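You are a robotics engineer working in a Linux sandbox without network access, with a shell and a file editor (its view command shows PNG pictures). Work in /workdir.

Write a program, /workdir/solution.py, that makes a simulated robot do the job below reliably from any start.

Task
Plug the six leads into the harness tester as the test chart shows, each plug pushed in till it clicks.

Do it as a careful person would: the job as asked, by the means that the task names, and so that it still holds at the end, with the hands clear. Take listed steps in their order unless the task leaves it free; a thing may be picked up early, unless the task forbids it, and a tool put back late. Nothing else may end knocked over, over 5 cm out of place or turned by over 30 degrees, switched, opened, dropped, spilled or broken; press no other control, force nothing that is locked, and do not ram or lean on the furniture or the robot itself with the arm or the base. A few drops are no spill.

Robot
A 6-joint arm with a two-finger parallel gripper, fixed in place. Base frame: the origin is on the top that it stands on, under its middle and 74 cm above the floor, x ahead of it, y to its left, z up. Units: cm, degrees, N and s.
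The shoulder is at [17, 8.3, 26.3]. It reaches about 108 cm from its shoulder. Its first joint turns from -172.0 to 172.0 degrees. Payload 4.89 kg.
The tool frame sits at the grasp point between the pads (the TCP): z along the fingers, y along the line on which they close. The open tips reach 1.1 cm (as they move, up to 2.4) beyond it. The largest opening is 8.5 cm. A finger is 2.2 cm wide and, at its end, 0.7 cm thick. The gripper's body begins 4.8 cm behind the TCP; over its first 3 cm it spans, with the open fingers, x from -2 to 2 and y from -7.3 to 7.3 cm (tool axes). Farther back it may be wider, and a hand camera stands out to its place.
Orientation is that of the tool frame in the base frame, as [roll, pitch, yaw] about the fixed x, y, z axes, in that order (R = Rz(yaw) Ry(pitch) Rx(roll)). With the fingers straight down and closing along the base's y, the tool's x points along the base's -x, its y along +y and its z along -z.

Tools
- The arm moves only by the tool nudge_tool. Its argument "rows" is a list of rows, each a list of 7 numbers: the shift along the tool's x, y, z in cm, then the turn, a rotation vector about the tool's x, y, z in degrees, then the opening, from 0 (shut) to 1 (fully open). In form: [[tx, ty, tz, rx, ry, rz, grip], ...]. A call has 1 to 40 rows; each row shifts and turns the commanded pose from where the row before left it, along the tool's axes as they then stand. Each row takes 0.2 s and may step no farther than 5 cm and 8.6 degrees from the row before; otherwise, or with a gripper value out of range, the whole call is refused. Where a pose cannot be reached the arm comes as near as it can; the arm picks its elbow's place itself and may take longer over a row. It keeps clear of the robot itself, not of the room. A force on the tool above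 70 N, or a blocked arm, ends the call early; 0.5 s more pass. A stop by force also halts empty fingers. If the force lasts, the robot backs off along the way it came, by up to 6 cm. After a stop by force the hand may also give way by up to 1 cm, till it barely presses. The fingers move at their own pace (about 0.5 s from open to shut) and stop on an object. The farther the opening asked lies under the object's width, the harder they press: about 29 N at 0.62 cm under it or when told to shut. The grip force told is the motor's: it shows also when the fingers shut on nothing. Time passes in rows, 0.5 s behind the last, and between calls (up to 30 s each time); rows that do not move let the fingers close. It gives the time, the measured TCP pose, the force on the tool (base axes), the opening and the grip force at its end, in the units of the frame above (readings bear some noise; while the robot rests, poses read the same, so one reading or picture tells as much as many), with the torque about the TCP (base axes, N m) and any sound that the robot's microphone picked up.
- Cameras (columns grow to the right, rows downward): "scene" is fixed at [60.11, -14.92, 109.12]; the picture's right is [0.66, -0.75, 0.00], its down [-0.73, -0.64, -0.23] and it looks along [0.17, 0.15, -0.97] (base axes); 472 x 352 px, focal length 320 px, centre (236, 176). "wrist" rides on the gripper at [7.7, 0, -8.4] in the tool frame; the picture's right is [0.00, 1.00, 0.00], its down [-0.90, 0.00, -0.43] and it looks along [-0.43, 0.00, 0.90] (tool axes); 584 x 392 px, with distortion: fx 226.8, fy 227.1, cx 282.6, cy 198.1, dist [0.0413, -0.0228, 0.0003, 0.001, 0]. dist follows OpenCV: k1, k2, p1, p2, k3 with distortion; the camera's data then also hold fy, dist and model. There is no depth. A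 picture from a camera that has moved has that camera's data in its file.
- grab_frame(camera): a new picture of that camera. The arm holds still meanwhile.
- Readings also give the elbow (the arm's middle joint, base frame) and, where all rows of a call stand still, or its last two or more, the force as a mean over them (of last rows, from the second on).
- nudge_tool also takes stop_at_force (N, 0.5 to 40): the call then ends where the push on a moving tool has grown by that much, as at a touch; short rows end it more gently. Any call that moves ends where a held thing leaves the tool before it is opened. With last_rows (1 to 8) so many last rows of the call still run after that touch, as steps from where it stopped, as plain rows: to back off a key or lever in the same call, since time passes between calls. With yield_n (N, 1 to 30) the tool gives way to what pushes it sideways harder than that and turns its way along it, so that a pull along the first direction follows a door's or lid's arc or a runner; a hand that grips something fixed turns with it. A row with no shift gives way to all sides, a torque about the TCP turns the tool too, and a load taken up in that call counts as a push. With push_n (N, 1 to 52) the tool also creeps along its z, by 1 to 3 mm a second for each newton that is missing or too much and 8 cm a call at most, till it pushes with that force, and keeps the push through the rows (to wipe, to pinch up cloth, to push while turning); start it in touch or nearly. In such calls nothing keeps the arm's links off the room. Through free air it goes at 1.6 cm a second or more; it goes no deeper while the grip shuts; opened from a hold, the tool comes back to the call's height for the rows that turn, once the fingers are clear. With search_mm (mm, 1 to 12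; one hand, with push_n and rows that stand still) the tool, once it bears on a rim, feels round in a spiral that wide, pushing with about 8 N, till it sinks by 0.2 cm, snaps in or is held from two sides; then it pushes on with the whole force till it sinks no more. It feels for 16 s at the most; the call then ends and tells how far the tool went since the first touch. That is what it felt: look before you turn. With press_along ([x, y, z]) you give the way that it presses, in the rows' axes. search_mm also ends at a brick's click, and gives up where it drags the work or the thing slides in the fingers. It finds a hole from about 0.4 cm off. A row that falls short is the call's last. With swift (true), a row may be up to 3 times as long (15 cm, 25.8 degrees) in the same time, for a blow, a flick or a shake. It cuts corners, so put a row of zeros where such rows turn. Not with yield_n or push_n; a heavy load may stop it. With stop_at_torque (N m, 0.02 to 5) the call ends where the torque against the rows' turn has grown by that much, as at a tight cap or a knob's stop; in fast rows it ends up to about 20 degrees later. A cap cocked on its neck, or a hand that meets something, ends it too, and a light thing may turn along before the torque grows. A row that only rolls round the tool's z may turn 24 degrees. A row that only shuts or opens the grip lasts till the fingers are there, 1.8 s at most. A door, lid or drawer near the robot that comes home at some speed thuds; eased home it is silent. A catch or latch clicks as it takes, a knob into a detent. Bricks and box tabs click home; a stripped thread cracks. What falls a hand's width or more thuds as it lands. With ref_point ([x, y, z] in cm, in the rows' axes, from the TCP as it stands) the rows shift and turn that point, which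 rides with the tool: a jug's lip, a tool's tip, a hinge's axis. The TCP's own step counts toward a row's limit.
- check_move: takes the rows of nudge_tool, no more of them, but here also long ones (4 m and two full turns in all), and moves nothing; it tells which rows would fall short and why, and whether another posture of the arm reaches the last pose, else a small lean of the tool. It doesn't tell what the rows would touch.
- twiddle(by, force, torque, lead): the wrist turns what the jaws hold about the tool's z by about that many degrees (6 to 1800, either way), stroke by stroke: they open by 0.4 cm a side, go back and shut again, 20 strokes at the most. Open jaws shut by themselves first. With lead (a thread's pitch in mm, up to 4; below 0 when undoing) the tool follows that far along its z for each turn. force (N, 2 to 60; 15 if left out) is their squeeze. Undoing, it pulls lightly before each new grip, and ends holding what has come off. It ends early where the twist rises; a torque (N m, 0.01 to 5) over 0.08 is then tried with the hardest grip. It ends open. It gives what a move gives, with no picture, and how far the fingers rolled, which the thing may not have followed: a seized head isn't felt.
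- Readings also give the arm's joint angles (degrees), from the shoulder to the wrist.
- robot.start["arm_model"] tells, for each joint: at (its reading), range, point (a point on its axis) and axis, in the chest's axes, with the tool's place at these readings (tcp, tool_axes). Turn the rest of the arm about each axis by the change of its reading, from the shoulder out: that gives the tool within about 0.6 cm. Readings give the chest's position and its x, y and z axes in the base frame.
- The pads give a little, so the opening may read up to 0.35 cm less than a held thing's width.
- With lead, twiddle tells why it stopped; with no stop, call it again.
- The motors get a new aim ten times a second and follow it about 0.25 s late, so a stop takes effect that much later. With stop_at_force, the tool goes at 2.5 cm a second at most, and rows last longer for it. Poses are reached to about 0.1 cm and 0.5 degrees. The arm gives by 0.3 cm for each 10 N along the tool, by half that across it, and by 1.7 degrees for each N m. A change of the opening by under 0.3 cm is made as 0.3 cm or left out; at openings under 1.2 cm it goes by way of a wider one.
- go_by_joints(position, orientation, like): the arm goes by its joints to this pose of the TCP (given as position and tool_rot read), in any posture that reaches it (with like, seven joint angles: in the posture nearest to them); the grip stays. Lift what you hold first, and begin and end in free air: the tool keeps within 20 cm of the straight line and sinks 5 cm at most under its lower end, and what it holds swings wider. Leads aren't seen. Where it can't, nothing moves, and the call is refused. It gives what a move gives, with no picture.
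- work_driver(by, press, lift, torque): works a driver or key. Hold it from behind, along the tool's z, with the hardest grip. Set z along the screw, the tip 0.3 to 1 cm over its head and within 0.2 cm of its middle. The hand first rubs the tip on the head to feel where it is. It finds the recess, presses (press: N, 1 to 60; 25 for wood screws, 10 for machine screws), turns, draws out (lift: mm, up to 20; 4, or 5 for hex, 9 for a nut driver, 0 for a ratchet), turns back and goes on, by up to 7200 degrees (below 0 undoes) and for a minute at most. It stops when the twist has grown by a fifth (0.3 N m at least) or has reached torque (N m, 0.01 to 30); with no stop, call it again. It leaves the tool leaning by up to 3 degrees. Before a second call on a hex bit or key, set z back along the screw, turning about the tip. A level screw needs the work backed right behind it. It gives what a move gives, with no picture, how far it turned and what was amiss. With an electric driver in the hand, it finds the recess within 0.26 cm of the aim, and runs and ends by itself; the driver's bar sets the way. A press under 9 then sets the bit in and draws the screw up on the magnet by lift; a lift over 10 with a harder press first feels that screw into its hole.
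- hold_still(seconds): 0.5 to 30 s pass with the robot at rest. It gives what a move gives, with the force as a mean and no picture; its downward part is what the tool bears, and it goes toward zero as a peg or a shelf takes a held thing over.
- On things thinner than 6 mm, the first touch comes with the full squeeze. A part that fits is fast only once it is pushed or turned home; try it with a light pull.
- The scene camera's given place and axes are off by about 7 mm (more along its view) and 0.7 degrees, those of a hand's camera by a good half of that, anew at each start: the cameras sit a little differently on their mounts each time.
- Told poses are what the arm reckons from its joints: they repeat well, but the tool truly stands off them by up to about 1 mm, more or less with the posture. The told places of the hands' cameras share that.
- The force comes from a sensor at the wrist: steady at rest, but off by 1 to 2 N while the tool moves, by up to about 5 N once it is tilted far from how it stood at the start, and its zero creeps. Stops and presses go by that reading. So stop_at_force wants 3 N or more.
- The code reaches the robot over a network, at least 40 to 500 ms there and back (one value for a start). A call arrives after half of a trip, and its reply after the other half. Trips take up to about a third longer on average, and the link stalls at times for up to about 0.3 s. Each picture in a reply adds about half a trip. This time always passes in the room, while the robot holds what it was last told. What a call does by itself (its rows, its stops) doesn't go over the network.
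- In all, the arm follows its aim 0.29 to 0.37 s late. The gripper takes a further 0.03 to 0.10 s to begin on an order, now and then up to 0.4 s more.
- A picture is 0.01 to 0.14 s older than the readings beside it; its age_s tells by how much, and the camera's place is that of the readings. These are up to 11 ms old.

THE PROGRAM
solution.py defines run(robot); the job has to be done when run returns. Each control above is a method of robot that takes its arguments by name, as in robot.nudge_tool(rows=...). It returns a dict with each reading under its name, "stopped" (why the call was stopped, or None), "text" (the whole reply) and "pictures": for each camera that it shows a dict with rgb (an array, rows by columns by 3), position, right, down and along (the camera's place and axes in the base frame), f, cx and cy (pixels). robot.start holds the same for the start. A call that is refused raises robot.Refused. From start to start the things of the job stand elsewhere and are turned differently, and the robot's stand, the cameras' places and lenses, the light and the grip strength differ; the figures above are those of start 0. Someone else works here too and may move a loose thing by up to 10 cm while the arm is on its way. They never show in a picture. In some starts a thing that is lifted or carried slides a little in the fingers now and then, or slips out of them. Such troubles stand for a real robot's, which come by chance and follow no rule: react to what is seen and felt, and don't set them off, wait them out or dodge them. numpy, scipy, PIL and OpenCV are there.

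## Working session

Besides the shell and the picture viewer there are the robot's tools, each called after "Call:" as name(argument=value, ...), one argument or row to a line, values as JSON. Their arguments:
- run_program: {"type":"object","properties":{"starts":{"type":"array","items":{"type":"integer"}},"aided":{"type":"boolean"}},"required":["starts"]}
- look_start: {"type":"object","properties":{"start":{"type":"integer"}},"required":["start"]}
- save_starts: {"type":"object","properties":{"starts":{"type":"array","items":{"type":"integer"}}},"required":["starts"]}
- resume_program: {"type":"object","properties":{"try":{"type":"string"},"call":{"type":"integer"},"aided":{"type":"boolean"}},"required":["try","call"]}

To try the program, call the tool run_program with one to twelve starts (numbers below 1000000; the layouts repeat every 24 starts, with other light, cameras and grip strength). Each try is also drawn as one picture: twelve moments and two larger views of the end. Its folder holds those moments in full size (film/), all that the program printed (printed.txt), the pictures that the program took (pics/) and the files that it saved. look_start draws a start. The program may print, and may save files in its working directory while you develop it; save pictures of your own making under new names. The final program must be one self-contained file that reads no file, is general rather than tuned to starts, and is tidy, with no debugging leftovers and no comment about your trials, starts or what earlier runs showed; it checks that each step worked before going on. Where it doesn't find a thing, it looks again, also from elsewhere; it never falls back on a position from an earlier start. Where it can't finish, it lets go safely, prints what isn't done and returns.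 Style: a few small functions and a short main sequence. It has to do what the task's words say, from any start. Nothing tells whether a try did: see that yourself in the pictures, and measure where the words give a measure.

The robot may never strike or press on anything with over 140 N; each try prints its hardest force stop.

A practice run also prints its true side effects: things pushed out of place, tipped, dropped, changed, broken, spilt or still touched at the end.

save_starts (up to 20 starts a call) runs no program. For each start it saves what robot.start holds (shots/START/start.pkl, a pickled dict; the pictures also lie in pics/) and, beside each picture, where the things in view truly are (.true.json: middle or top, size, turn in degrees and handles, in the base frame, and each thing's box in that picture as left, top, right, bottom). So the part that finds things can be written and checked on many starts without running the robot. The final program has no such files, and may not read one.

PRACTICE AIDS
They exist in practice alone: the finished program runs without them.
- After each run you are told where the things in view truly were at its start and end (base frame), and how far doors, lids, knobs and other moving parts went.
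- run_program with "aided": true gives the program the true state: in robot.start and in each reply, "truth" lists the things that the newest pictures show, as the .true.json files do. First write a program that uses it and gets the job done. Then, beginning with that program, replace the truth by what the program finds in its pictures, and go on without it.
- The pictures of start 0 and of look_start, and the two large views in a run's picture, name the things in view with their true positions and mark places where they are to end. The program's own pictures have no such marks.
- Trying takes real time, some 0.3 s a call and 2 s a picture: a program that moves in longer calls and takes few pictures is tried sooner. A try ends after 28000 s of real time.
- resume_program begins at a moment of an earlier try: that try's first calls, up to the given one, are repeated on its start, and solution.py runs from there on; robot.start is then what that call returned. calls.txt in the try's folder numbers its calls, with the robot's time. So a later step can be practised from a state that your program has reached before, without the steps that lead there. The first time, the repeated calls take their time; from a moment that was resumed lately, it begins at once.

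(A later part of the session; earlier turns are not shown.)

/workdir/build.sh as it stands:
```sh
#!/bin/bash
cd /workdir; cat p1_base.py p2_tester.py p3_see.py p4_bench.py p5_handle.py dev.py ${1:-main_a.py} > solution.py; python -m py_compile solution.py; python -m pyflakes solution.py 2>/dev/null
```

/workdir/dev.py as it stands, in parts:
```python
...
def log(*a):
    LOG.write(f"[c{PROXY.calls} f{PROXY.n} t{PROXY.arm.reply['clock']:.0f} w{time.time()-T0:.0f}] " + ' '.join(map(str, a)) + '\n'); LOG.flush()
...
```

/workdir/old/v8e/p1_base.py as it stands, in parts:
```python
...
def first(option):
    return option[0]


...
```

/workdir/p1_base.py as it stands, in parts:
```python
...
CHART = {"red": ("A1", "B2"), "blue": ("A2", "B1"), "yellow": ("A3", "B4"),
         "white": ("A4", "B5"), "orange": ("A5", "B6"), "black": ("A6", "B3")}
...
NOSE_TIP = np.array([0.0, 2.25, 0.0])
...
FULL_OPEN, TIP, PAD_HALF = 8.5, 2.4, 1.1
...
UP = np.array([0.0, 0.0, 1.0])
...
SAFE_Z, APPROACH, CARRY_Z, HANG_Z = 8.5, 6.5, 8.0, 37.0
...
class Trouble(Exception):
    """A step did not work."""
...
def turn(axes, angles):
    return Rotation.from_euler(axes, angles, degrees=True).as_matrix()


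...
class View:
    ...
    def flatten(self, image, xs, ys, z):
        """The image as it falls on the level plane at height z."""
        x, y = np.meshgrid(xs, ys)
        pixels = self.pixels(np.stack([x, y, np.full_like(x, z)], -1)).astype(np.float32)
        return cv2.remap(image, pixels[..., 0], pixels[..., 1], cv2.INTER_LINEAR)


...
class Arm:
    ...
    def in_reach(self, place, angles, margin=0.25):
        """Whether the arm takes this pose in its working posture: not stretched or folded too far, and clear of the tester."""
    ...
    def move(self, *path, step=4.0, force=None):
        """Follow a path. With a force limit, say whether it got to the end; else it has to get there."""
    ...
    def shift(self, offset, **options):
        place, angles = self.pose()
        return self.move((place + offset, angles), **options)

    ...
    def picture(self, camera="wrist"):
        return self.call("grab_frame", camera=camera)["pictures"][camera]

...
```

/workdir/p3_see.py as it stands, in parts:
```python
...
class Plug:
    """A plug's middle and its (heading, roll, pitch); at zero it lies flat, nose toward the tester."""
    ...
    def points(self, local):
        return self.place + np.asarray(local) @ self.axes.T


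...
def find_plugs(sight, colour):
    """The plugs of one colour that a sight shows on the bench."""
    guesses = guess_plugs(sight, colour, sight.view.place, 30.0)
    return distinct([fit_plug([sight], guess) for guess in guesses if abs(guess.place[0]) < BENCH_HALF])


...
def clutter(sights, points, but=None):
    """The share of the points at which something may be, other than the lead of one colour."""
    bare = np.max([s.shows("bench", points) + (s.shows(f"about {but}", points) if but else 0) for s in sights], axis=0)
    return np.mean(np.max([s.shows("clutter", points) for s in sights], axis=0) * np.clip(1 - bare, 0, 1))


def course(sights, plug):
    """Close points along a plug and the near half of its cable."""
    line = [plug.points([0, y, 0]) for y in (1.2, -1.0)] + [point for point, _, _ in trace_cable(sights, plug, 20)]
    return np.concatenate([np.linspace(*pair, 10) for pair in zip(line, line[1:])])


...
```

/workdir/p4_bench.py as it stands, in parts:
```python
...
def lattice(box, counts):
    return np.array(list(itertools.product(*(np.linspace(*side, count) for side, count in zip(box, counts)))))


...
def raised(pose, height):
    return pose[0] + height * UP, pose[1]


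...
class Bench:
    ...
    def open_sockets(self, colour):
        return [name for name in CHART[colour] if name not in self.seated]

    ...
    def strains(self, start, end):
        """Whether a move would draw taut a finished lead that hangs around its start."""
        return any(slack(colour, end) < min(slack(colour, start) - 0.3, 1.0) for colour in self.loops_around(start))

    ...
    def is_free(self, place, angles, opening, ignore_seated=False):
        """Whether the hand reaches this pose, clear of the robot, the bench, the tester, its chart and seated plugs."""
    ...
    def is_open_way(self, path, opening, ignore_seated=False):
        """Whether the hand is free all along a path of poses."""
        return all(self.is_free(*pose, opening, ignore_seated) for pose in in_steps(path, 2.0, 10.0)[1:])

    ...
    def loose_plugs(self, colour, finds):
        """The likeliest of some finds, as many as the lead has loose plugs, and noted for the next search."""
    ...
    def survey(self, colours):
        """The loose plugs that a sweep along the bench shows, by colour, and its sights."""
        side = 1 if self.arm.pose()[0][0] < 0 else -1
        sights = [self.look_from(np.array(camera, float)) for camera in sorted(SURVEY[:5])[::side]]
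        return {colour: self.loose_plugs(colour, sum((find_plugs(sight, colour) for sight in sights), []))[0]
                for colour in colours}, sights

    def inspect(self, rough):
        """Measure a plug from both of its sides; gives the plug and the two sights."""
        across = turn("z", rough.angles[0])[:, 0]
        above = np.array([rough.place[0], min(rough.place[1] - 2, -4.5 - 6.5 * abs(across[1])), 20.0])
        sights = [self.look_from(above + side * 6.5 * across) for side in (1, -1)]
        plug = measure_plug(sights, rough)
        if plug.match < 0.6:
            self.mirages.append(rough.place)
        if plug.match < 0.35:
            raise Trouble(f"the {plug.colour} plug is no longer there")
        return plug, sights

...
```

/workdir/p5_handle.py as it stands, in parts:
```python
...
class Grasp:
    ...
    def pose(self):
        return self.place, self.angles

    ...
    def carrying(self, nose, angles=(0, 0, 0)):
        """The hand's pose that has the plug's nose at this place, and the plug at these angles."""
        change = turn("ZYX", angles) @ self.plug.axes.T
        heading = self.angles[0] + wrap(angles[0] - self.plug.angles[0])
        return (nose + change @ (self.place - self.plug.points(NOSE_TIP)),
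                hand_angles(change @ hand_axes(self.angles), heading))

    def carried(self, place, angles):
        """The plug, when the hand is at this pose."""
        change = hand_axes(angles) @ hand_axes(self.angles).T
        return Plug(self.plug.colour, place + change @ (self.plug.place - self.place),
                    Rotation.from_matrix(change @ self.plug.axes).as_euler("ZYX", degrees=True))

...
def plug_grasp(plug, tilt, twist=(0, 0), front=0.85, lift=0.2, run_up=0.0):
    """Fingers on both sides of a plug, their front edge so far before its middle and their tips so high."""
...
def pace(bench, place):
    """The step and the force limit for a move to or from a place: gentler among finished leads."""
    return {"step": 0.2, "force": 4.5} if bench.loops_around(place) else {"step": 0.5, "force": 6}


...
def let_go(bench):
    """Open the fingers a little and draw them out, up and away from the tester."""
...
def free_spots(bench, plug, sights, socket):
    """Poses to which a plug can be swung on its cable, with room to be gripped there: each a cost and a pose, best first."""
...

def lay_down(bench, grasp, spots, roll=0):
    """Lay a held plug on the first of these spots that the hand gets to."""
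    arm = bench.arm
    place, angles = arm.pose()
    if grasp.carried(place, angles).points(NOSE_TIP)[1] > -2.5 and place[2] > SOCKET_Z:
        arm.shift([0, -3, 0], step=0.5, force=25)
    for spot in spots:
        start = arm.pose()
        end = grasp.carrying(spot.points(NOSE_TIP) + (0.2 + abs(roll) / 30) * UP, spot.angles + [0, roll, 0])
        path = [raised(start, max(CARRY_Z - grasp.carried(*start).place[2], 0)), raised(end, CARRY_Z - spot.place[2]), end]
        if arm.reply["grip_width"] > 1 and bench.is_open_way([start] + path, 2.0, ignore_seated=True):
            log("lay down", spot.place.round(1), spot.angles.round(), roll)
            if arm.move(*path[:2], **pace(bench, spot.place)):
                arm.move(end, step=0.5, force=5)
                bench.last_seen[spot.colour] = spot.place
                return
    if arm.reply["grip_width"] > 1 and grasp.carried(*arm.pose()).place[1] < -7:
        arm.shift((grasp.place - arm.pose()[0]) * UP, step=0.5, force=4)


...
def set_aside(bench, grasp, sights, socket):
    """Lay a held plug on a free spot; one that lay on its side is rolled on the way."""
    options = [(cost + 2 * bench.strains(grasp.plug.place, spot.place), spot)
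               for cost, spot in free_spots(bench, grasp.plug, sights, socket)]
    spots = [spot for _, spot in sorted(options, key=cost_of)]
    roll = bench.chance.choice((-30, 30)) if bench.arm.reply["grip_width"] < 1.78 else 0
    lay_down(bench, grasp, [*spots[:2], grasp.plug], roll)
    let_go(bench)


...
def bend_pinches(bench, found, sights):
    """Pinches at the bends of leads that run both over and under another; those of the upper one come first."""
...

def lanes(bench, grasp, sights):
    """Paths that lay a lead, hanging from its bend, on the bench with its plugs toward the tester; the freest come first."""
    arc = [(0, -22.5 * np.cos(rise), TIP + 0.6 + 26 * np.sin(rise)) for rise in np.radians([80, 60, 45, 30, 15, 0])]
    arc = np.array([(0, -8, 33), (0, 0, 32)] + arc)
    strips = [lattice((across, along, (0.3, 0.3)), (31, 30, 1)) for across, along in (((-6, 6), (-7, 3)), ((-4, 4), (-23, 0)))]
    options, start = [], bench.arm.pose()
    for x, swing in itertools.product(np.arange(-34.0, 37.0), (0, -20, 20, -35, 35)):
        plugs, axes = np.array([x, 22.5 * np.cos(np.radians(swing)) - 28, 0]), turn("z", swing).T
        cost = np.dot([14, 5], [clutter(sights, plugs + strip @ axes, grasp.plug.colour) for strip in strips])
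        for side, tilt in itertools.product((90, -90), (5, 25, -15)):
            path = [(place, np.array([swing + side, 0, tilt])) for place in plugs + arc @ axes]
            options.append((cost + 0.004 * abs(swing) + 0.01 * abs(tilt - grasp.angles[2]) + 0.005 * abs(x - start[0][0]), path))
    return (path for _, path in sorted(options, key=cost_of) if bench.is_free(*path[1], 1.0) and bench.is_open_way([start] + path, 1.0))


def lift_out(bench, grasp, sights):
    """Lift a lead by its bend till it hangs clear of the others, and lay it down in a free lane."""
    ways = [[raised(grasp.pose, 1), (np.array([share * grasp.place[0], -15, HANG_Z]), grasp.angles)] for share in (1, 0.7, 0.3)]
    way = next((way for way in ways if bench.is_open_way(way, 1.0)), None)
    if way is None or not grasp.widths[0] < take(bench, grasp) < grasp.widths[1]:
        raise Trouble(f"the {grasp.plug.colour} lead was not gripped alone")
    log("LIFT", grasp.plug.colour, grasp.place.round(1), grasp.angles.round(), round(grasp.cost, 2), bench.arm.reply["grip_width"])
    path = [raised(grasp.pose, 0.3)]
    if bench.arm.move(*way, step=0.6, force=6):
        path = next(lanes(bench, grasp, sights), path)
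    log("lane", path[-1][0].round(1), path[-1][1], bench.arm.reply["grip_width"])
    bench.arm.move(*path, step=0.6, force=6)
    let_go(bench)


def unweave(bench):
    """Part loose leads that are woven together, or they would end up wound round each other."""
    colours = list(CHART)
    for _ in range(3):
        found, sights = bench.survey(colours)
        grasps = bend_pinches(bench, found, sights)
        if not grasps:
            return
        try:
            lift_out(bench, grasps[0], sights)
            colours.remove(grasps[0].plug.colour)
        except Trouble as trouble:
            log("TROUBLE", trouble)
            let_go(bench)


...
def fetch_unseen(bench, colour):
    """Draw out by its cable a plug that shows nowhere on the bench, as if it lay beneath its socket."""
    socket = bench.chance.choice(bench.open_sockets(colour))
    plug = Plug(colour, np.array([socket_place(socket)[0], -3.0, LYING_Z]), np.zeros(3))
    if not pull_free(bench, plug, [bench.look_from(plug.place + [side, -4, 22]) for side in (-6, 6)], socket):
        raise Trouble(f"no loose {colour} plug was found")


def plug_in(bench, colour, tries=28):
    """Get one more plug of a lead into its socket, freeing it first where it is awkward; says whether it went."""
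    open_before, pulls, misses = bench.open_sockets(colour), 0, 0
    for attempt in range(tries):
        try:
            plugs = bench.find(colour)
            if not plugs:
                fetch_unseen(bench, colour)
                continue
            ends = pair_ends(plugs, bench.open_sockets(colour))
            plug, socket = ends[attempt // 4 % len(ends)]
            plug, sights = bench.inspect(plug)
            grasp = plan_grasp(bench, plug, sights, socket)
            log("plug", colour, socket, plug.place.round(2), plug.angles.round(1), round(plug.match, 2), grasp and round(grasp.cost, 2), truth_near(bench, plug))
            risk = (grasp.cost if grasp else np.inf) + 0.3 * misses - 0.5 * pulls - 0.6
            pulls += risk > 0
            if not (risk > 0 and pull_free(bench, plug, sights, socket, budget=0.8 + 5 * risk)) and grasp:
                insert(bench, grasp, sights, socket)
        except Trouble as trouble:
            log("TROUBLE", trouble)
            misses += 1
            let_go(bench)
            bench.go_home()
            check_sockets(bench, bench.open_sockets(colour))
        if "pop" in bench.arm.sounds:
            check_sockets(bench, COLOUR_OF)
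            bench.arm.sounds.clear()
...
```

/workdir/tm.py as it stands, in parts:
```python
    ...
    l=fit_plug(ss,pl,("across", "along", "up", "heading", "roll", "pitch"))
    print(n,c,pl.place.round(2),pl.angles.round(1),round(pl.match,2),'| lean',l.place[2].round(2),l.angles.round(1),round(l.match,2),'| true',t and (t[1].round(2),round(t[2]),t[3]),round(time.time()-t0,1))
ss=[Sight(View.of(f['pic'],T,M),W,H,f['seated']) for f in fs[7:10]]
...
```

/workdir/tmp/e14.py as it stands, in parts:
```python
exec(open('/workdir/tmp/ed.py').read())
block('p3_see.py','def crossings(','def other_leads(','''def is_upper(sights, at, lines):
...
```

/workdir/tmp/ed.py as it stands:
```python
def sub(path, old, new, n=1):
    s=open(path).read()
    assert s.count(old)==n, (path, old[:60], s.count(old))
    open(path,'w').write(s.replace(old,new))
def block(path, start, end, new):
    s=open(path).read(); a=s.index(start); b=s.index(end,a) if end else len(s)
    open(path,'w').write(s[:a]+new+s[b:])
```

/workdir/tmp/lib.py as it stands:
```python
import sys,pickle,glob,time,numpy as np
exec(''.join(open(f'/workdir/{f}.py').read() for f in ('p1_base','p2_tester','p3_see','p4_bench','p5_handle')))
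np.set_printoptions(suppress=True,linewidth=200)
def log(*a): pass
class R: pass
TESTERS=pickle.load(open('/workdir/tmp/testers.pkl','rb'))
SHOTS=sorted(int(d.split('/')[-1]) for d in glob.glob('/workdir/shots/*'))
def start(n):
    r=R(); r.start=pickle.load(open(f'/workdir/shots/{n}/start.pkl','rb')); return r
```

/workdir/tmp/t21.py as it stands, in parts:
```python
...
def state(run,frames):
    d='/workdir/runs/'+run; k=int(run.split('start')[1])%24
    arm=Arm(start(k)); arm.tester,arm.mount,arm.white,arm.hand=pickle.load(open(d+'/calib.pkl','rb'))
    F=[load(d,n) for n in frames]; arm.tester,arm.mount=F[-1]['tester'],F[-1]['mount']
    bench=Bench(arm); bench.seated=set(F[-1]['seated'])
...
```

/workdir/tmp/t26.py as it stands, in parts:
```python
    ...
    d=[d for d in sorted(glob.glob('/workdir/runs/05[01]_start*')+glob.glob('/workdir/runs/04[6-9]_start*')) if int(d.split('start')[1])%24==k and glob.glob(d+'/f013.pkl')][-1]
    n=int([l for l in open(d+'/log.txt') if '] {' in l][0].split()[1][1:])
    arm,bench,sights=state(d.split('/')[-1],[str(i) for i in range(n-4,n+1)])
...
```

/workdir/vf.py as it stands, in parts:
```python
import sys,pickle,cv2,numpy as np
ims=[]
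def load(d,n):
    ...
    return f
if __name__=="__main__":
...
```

View /workdir/tmp/a.png

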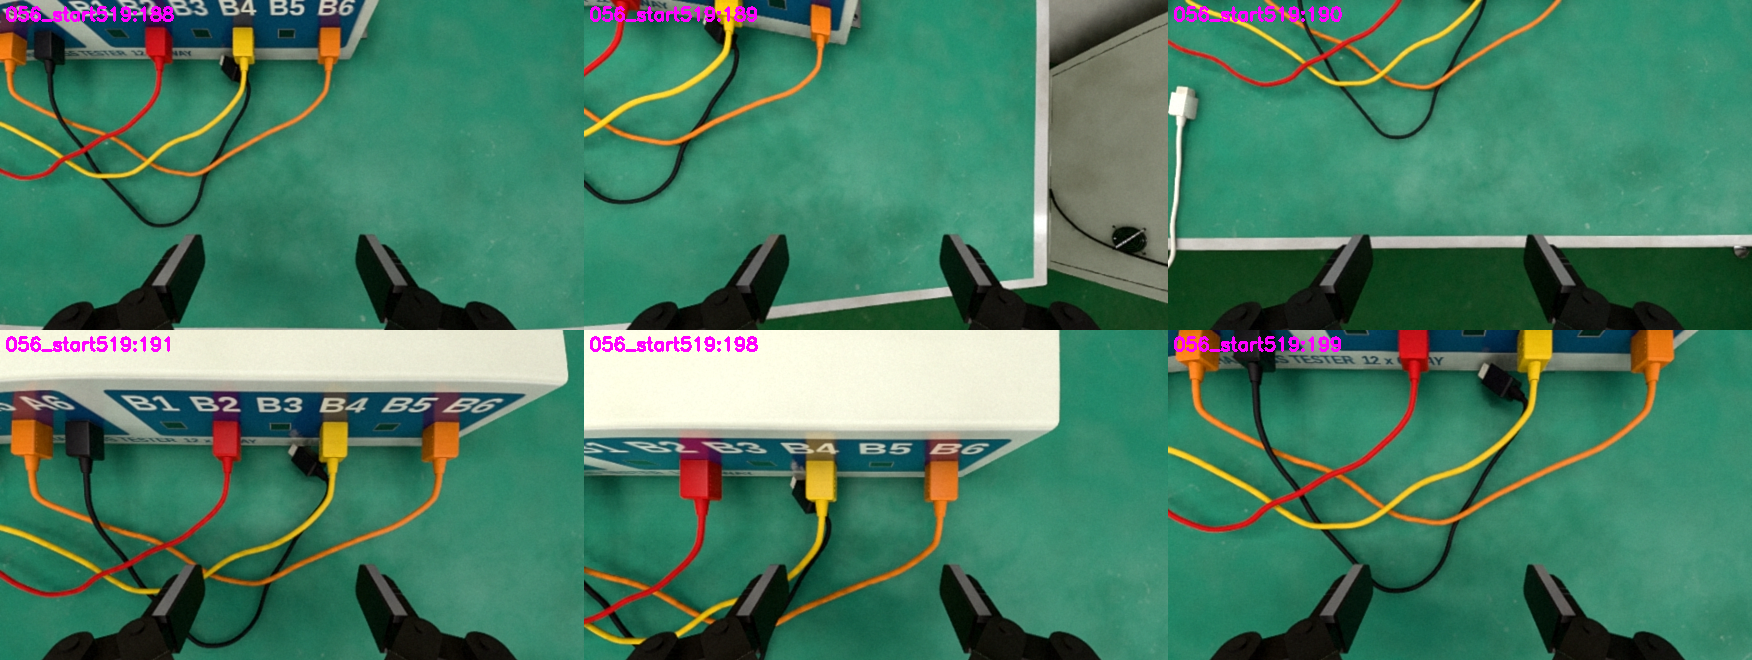

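```bash
cd /workdir && cat tmp/t21.py; cat > tmp/t28.py <<'E'
exec(open('/workdir/tmp/t21.py').read())
arm,bench,sights=state('056_start543',['141','142'])
print(bench.seated)
plug=Plug('black',np.array([5.48,-7.23,1.68]),np.array([68.3,0,-31.4]))
g=plug_grasp(plug,32)
print(g.pose)
opts=[(c+2*bench.strains(plug.place,s.place),s) for c,s in free_spots(bench,plug,sights,'A6')]
print(len(opts))
for c,spot in sorted(opts,key=cost_of)[:12]+[(0,plug)]:
    r=[]
    for roll in (-30,30,0):
        end = g.carrying(spot.points(NOSE_TIP) + (0.2 + abs(roll) / 30) * UP, spot.angles + [0, roll, 0])
        start=g.pose
        path = [raised(start, max(CARRY_Z - g.carried(*start).place[2], 0)), raised(end, CARRY_Z - spot.place[2]), end]
        r.append((bench.is_open_way([start]+path,2.0,True),[bool(bench.is_free(*p,2.0,True)) for p in path],[bool(arm.in_reach(*p)) for p in path]))
    print(round(c,2),spot.place.round(),spot.angles.round(),r)
E
python tmp/t28.py 2>&1 | sed 's/True/T/g;s/False/F/g' | cut -c1-220
```

```text
exec(open('/workdir/tmp/lib.py').read())
sys.path.insert(0,'/workdir')
from vf import load
def state(run,frames):
    d='/workdir/runs/'+run; k=int(run.split('start')[1])%24
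    arm=Arm(start(k)); arm.tester,arm.mount,arm.white,arm.hand=pickle.load(open(d+'/calib.pkl','rb'))
    F=[load(d,n) for n in frames]; arm.tester,arm.mount=F[-1]['tester'],F[-1]['mount']
    bench=Bench(arm); bench.seated=set(F[-1]['seated'])
    return arm,bench,[Sight(View.of(f['pic'],arm.tester,arm.mount),arm.white,arm.hand,bench.seated) for f in F]
def P(c,x,y,h,z=0.8): return Plug(c,np.array([x,y,z],float),np.array([h,0,0.]))
{'B3', 'B6', 'B4', 'A5', 'A3'}
(array([ 5.57733117, -7.26873278,  4.1084494 ]), array([68.3,  0. ,  0.6]))
50
1.84 [ 2. -9.  1.] [78.  0.  0.] [(T, [T, T, T], [T, T, T]), (F, [T, F, F], [T, F, F]), (T, [T, T, T], [T, T, T])]
1.92 [-0. -8.  1.] [78.  0.  0.] [(T, [T, T, T], [T, T, T]), (F, [T, T, F], [T, T, T]), (T, [T, T, T], [T, T, T])]
1.94 [  7. -10.   1.] [78.  0.  0.] [(T, [T, T, T], [T, T, T]), (F, [T, F, F], [T, F, F]), (F, [T, F, F], [T, F, F])]
1.98 [  1. -11.   1.] [88.  0.  0.] [(T, [T, T, T], [T, T, T]), (F, [T, T, F], [T, T, T]), (T, [T, T, T], [T, T, T])]
1.98 [  4. -12.   1.] [88.  0.  0.] [(T, [T, T, T], [T, T, T]), (F, [T, F, T], [T, F, T]), (T, [T, T, T], [T, T, T])]
1.99 [  9. -11.   1.] [78.  0.  0.] [(F, [T, F, F], [T, F, F]), (F, [T, F, F], [T, F, F]), (F, [T, F, F], [T, F, F])]
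2.09 [-6. -8.  1.] [88.  0.  0.] [(T, [T, T, T], [T, T, T]), (F, [T, F, F], [T, T, T]), (T, [T, T, T], [T, T, T])]
2.12 [-3. -9.  1.] [88.  0.  0.] [(T, [T, T, T], [T, T, T]), (F, [T, T, F], [T, T, T]), (T, [T, T, T], [T, T, T])]
2.15 [ -1. -10.   1.] [88.  0.  0.] [(T, [T, T, T], [T, T, T]), (F, [T, T, F], [T, T, T]), (T, [T, T, T], [T, T, T])]
2.73 [  1. -19.   1.] [110.   0.   0.] [(T, [T, T, T], [T, T, T]), (T, [T, T, T], [T, T, T]), (T, [T, T, T], [T, T, T])]
2.84 [ -0. -21.   1.] [115.   0.   0.] [(T, [T, T, T], [T, T, T]), (T, [T, T, T], [T, T, T]), (T, [T, T, T], [T, T, T])]
2.9 [ -2. -20.   1.] [115.   0.   0.] [(T, [T, T, T], [T, T, T]), (T, [T, T, T], [T, T, T]), (T, [T, T, T], [T, T, T])]
0 [ 5. -7.  2.] [ 68.   0. -31.] [(T, [T, T, T], [T, T, T]), (F, [T, F, F], [T, T, T]), (T, [T, T, T], [T, T, T])]
```

```bash
cd /workdir && python - <<'E'
exec(open('/workdir/tmp/ed.py').read())
P='p5_handle.py'
sub(P,'''def lay_down(bench, grasp, spots, roll=0):
    """Lay a held plug on the first of these spots that the hand gets to."""
''','''def way_down(bench, grasp, spot):
    """The path that lifts a held plug and lays it on a spot, or None where the hand has no room."""
    start, end = bench.arm.pose(), grasp.carrying(spot.points(NOSE_TIP) + 0.2 * UP, spot.angles)
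    path = [raised(start, max(CARRY_Z - grasp.carried(*start).place[2], 0)), raised(end, CARRY_Z - spot.place[2]), end]
    return path if bench.is_open_way([start] + path, 2.0, ignore_seated=True) else None


def lay_down(bench, grasp, spots):
    """Lay a held plug on the first of these spots that the hand gets to; says whether it got to one."""
''')
sub(P,'''        start = arm.pose()
        end = grasp.carrying(spot.points(NOSE_TIP) + (0.2 + abs(roll) / 30) * UP, spot.angles + [0, roll, 0])
        path = [raised(start, max(CARRY_Z - grasp.carried(*start).place[2], 0)), raised(end, CARRY_Z - spot.place[2]), end]
        if arm.reply["grip_width"] > 1 and bench.is_open_way([start] + path, 2.0, ignore_seated=True):
            log("lay down", spot.place.round(1), spot.angles.round(), roll)
            if arm.move(*path[:2], **pace(bench, spot.place)):
                arm.move(end, step=0.5, force=5)
                bench.last_seen[spot.colour] = spot.place
                return
    if arm.reply["grip_width"] > 1 and grasp.carried(*arm.pose()).place[1] < -7:
        arm.shift((grasp.place - arm.pose()[0]) * UP, step=0.5, force=4)
''','''        path = arm.reply["grip_width"] > 1 and way_down(bench, grasp, spot)
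        log("lay down", spot.place.round(1), spot.angles.round(), bool(path))
        if path and arm.move(*path[:2], **pace(bench, spot.place)):
            arm.move(path[2], step=0.5, force=5)
            bench.last_seen[spot.colour] = spot.place
            return True
    if arm.reply["grip_width"] > 1 and grasp.carried(*arm.pose()).place[1] < -7:
        arm.shift((grasp.place - arm.pose()[0]) * UP, step=0.5, force=4)
    return False
''')
sub(P,'''    spots = [spot for _, spot in sorted(options, key=cost_of)]
    roll = bench.chance.choice((-30, 30)) if bench.arm.reply["grip_width"] < 1.78 else 0
    lay_down(bench, grasp, [*spots[:2], grasp.plug], roll)
    let_go(bench)
''','''    rolls = bench.chance.permutation((-30, 30)) if bench.arm.reply["grip_width"] < 1.78 else [0]
    spots = (replace(spot, place=spot.place + abs(roll) / 30 * UP, angles=spot.angles + [0, roll, 0])
             for _, spot in sorted(options, key=cost_of) for roll in rolls)
    reached = itertools.islice((spot for spot in spots if way_down(bench, grasp, spot)), 2)
    if not lay_down(bench, grasp, [*reached, grasp.plug]):
        raise Trouble(f"the {grasp.plug.colour} plug could not be set aside")
    let_go(bench)
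''')
sub('p4_bench.py','''        if plug.match < 0.35:
            raise Trouble(f"the {plug.colour} plug is no longer there")
''','')
sub(P,'''    open_before, pulls, misses = bench.open_sockets(colour), 0, 0
''','''    open_before, pulls, misses, lost = bench.open_sockets(colour), 0, 0, 0
''')
sub(P,'''            plug, sights = bench.inspect(plug)
            grasp =''','''            plug, sights = bench.inspect(plug)
            if plug.match < 0.35:
                log("lost", plug.place.round(1))
                lost += 1
                if lost % 2 == 0:
                    fetch_unseen(bench, colour)
                raise Trouble(f"the {colour} plug is no longer there")
            grasp =''')
E
grep -n 'inspect(' p*.py main_a.py
cat > tmp/t27.py <<'E'
exec(open('/workdir/tmp/t21.py').read())
import sys
W=eval(sys.argv[1])
def lanes2(bench, grasp, sights):
    arc = [(0, -22.5 * np.cos(rise), TIP + 0.6 + 26 * np.sin(rise)) for rise in np.radians([80, 60, 45, 30, 15, 0])]
    arc = np.array([(0, -8, 33), (0, 0, 32)] + arc)
    strips = [lattice((across, along, (0.3, 0.3)), (31, 30, 1)) for across, along in (((-6, 6), (-7, 3)), ((-3, 3), (-7, 3)), ((-3, 3), (-23, 0)))]
    options, start = [], bench.arm.pose()
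    for x, swing in itertools.product(np.arange(-34.0, 37.0), (0, -20, 20, -35, 35)):
        plugs, axes = np.array([x, 22.5 * np.cos(np.radians(swing)) - 28, 0]), turn("z", swing).T
        cl=[clutter(sights, plugs + strip @ axes, grasp.plug.colour) for strip in strips]
        cost = np.dot(W, cl)
        for side, tilt in itertools.product((90, -90), (5, 25, -15)):
            path = [(place, np.array([swing + side, 0, tilt])) for place in plugs + arc @ axes]
            options.append((cost + 0.004 * abs(swing) + 0.01 * abs(tilt - grasp.angles[2]) + 0.005 * abs(x - start[0][0]), path, np.round(cl,3)))
    return ((c,path,cl) for c, path,cl in sorted(options, key=cost_of) if bench.is_free(*path[1], 1.0) and bench.is_open_way([start] + path, 1.0))
ims=[]
for run,n in [('056_start%d'%k,12) for k in (519,543,491,515,539,488,490,484,480,482,487)]:
    n=int([l for l in open('/workdir/runs/'+run+'/log.txt') if 'OVER' in l][0].split()[1][1:])
    arm,bench,sights=state(run,[str(i) for i in range(n-4,n+1)])
    found={c:bench.loose_plugs(c,sum((find_plugs(s,c) for s in sights),[]))[0] for c in CHART}
    gs=bend_pinches(bench,found,sights)
    if not gs: print(run,'none'); continue
    g=gs[0]
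    top=next(t for t in [(np.array([sh*g.place[0],-15,HANG_Z]),g.angles) for sh in (1,.7,.3)] if bench.is_open_way([raised(g.pose,1),t],1.0))
    arm.pose=lambda: top
    c,p,cl=next(lanes2(bench,g,sights))
    print(run,g.plug.colour,g.place.round(),g.angles.round(),'->',p[1][0].round(),p[-1][0].round(),p[0][1],round(c,2),cl)
    xs,ys=np.arange(-42,42,0.15),np.arange(0,-38,-0.15)
    X,Y=np.meshgrid(xs,ys)
    w=np.array([s.view.flatten(np.float32(~arm.hand),xs,ys,0.3)/np.hypot(np.hypot(X-s.view.place[0],Y-s.view.place[1]),20) for s in sights]).argmax(0)
    rgb=np.choose(w[...,None],[s.view.flatten(s.view.picture['rgb'],xs,ys,0.3) for s in sights]).copy()
    px=lambda q:(int((q[0]+42)/.15),int(-q[1]/.15))
    cv2.line(rgb,px(p[1][0]),px(p[-1][0]),(255,0,255),2); cv2.circle(rgb,px(g.place),6,(255,0,255),2)
    cv2.putText(rgb,run,(5,245),0,.6,(255,0,255),2); ims.append(rgb)
while len(ims)%3: ims.append(ims[0]*0)
cv2.imwrite('/workdir/tmp/a.png',np.vstack([np.hstack(ims[i:i+3]) for i in range(0,len(ims),3)])[...,::-1])
E
./build.sh; python tmp/t27.py '[3,14,12]'
```

```text
p4_bench.py:149:    def inspect(self, rough):
p5_handle.py:780:            plug, sights = bench.inspect(plug)
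056_start519 yellow [ 28. -27.   3.] [-86.   0.  25.] -> [  0. -10.  32.] [-13. -28.   3.] [55  0 25] 0.29 [0.017 0.    0.   ]
056_start543 yellow [ 28. -27.   3.] [-84.   0.  25.] -> [  0. -10.  32.] [-13. -28.   3.] [55  0 25] 0.29 [0.016 0.    0.   ]
056_start491 yellow [ 17. -32.   3.] [-13.   0.  45.] -> [22. -7. 32.] [ 30. -28.   3.] [-70   0  25] 0.4 [0.03  0.    0.001]
056_start515 yellow [ 17. -31.   3.] [7. 0. 5.] -> [-1. -6. 32.] [ -1. -28.   3.] [90  0  5] 0.33 [0.084 0.001 0.   ]
056_start539 yellow [ 17. -31.   3.] [7. 0. 5.] -> [-1. -6. 32.] [ -1. -28.   3.] [90  0  5] 0.32 [0.081 0.    0.001]
056_start488 red [  9. -28.   3.] [-87.   0.  25.] -> [ 6. -6. 32.] [  6. -28.   3.] [-90   0  25] 0.05 [0.001 0.    0.003]
056_start490 orange [  6. -29.   3.] [11.  0.  5.] -> [-10.  -6.  32.] [-10. -28.   3.] [90  0  5] 0.16 [0.    0.    0.007]
056_start484 red [ 18. -29.   3.] [-10.   0.   5.] -> [ 5. -6. 32.] [  5. -28.   3.] [90  0  5] 0.05 [0.    0.    0.001]
056_start480 red [ 14. -23.   3.] [-84.   0.  45.] -> [ 6. -7. 32.] [ 14. -28.   3.] [-70   0  25] 0.37 [0.003 0.    0.003]
056_start482 white [ -5. -32.   3.] [13.  0.  5.] -> [-14.  -6.  32.] [-14. -28.   3.] [90  0  5] 0.07 [0.    0.    0.002]
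056_start487 yellow [ 17. -29.   3.] [38.  0.  5.] -> [-25.  -6.  32.] [-25. -28.   3.] [90  0  5] 0.19 [0. 0. 0.]
```

View /workdir/tmp/a.png

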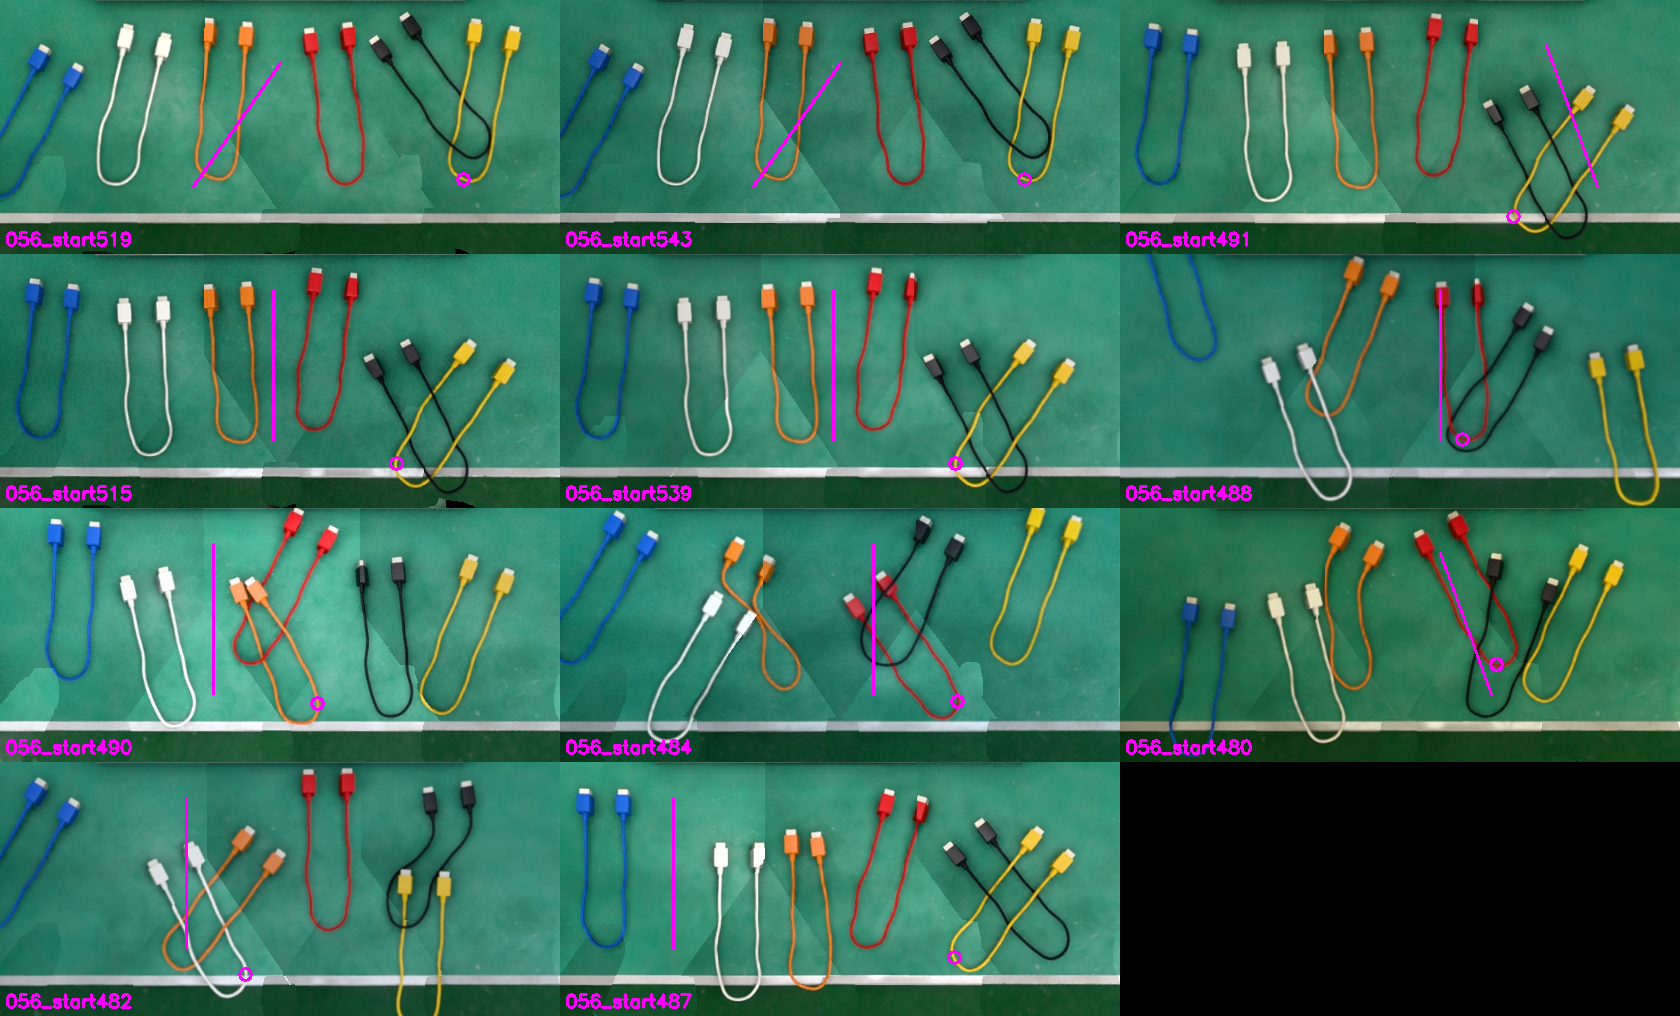

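```bash
cd /workdir && python - <<'E'
exec(open('/workdir/tmp/ed.py').read())
P='p5_handle.py'
s=open(P).read()
a=s.index('def lanes(');b=s.index('def lift_out(')
s=s[:a]+'''def lanes(bench, grasp, others):
    """Paths that lay a lead, hanging from its bend, plugs toward the tester; those farthest from other leads come first."""
    arc = [(0, -22.5 * np.cos(rise), TIP + 0.6 + 26 * np.sin(rise)) for rise in np.radians([80, 60, 45, 30, 15, 0])]
    arc = np.array([(0, -8, 33), (0, 0, 32)] + arc)
    options, start = [], bench.arm.pose()
    for x, swing in itertools.product(np.arange(-34.0, 37.0), (0, -20, 20, -35, 35)):
        plugs, axes = np.array([x, 22.5 * np.cos(np.radians(swing)) - 28, 0]), turn("z", swing)
        across, along, _ = ((others - plugs) @ axes).T
        nearness = np.clip((7 - abs(across)) / 5, 0, 1)
        cost = (nearness * (abs(along + 2) < 6)).max() + 0.6 * (nearness * (abs(along + 15) < 9)).max()
        for side, tilt in itertools.product((90, -90), (5, 25, -15)):
            path = [(place, np.array([swing + side, 0, tilt])) for place in plugs + arc @ axes.T]
            options.append((cost + 0.004 * abs(swing) + 0.005 * abs(tilt - grasp.angles[2]) + 0.003 * abs(x - start[0][0]), path))
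    paths = (path for _, path in sorted(options, key=cost_of) if bench.is_free(*path[1], 1.0))
    return (path for path in paths if bench.is_open_way([start] + path, 1.0))


'''+s[b:]
open(P,'w').write(s)
sub(P,'''def lift_out(bench, grasp, sights):
    """Lift a lead by its bend till it hangs clear of the others, and lay it down in a free lane."""
''','''def lift_out(bench, grasp, others):
    """Lift a lead by its bend till it hangs clear of the others (points along them), and lay it down in a free lane."""
''')
sub(P,'next(lanes(bench, grasp, sights), path)','next(lanes(bench, grasp, others), path)')
sub(P,'''        try:
            lift_out(bench, grasps[0], sights)
            colours.remove(grasps[0].plug.colour)
''','''        colour = grasps[0].plug.colour
        others = np.vstack([course(sights, plug) for other in found if other != colour for plug in found[other]])
        try:
            lift_out(bench, grasps[0], others)
            lifted.add(colour)
''')
sub(P,'''    colours = list(CHART)
    for _ in range(3):
        found, sights = bench.survey(colours)
        grasps = bend_pinches(bench, found, sights)
''','''    lifted = set()
    for _ in range(3):
        found, sights = bench.survey(CHART)
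        grasps = bend_pinches(bench, {colour: found[colour] for colour in found if colour not in lifted}, sights)
''')
s=open('tmp/t27.py').read()
a=s.index('import sys');b=s.index('ims=[]')
s=s[:a]+s[b:]
s=s.replace("c,p,cl=next(lanes2(bench,g,sights))","oth=np.vstack([course(sights,q) for o in found if o!=g.plug.colour for q in found[o]]); t0=time.time(); p=next(lanes(bench,g,oth))").replace(",round(c,2),cl)",",round(time.time()-t0,1))")
s=s.replace("    cv2.line(","    for q in oth[::5]: cv2.circle(rgb,px(q),1,(0,255,255),-1)\n    cv2.line(")
open('tmp/t27.py','w').write(s)
E
./build.sh; python tmp/t27.py
```

```text
056_start519 yellow [ 28. -27.   3.] [-86.   0.  25.] -> [ 0. -6. 32.] [  0. -28.   3.] [90  0 25] 0.1
056_start543 yellow [ 28. -27.   3.] [-84.   0.  25.] -> [ 0. -6. 32.] [  0. -28.   3.] [90  0 25] 0.1
056_start491 yellow [ 17. -32.   3.] [-13.   0.  45.] -> [22. -7. 32.] [ 30. -28.   3.] [-70   0  25] 0.2
056_start515 yellow [ 17. -31.   3.] [7. 0. 5.] -> [18. -6. 32.] [ 18. -28.   3.] [ 90   0 -15] 0.1
056_start539 yellow [ 17. -31.   3.] [7. 0. 5.] -> [18. -6. 32.] [ 18. -28.   3.] [ 90   0 -15] 0.1
056_start488 red [  9. -28.   3.] [-87.   0.  25.] -> [ 6. -7. 32.] [ -2. -28.   3.] [70  0 25] 0.1
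056_start490 orange [  6. -29.   3.] [11.  0.  5.] -> [-10.  -6.  32.] [-10. -28.   3.] [90  0  5] 0.1
056_start484 red [ 18. -29.   3.] [-10.   0.   5.] -> [-1. -6. 32.] [ -1. -28.   3.] [90  0  5] 0.1
056_start480 red [ 14. -23.   3.] [-84.   0.  45.] -> [ 4. -6. 32.] [  4. -28.   3.] [90  0  5] 0.1
056_start482 white [ -5. -32.   3.] [13.  0.  5.] -> [-24.  -6.  32.] [-24. -28.   3.] [90  0  5] 0.1
056_start487 yellow [ 17. -29.   3.] [38.  0.  5.] -> [-25.  -6.  32.] [-25. -28.   3.] [90  0  5] 0.1
```

View /workdir/tmp/a.png

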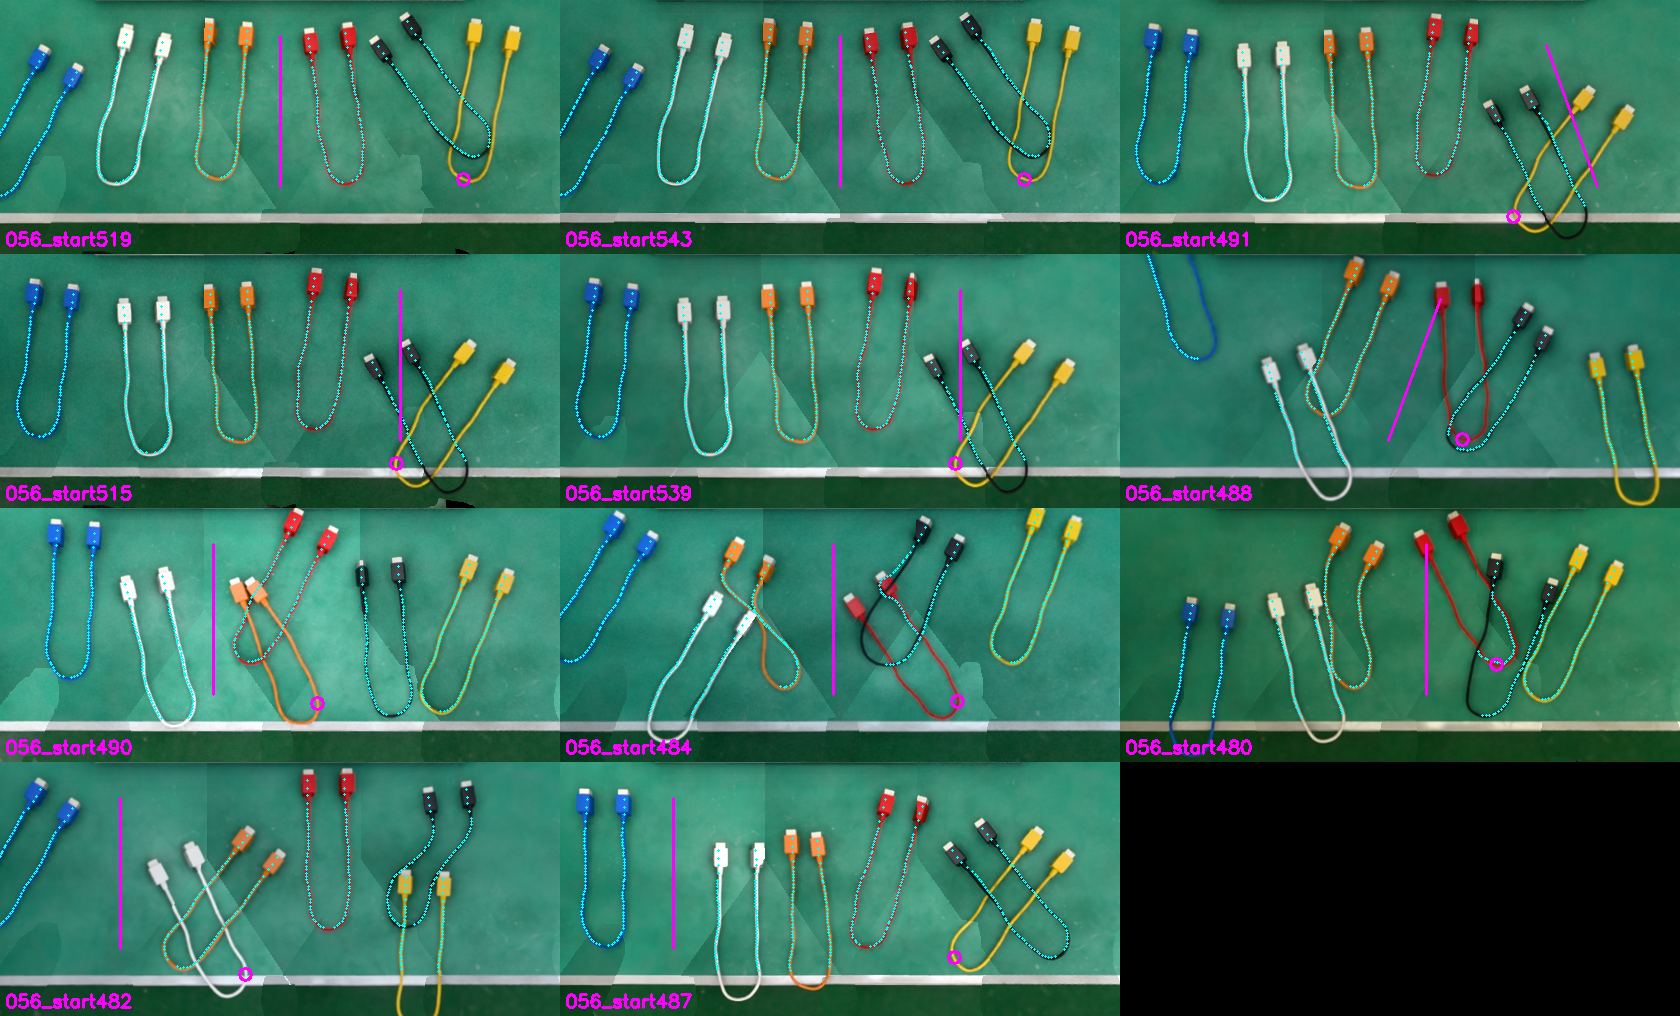

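```bash
cd /workdir && cp solution.py old/v9c.py
```

```text
(no output)
```

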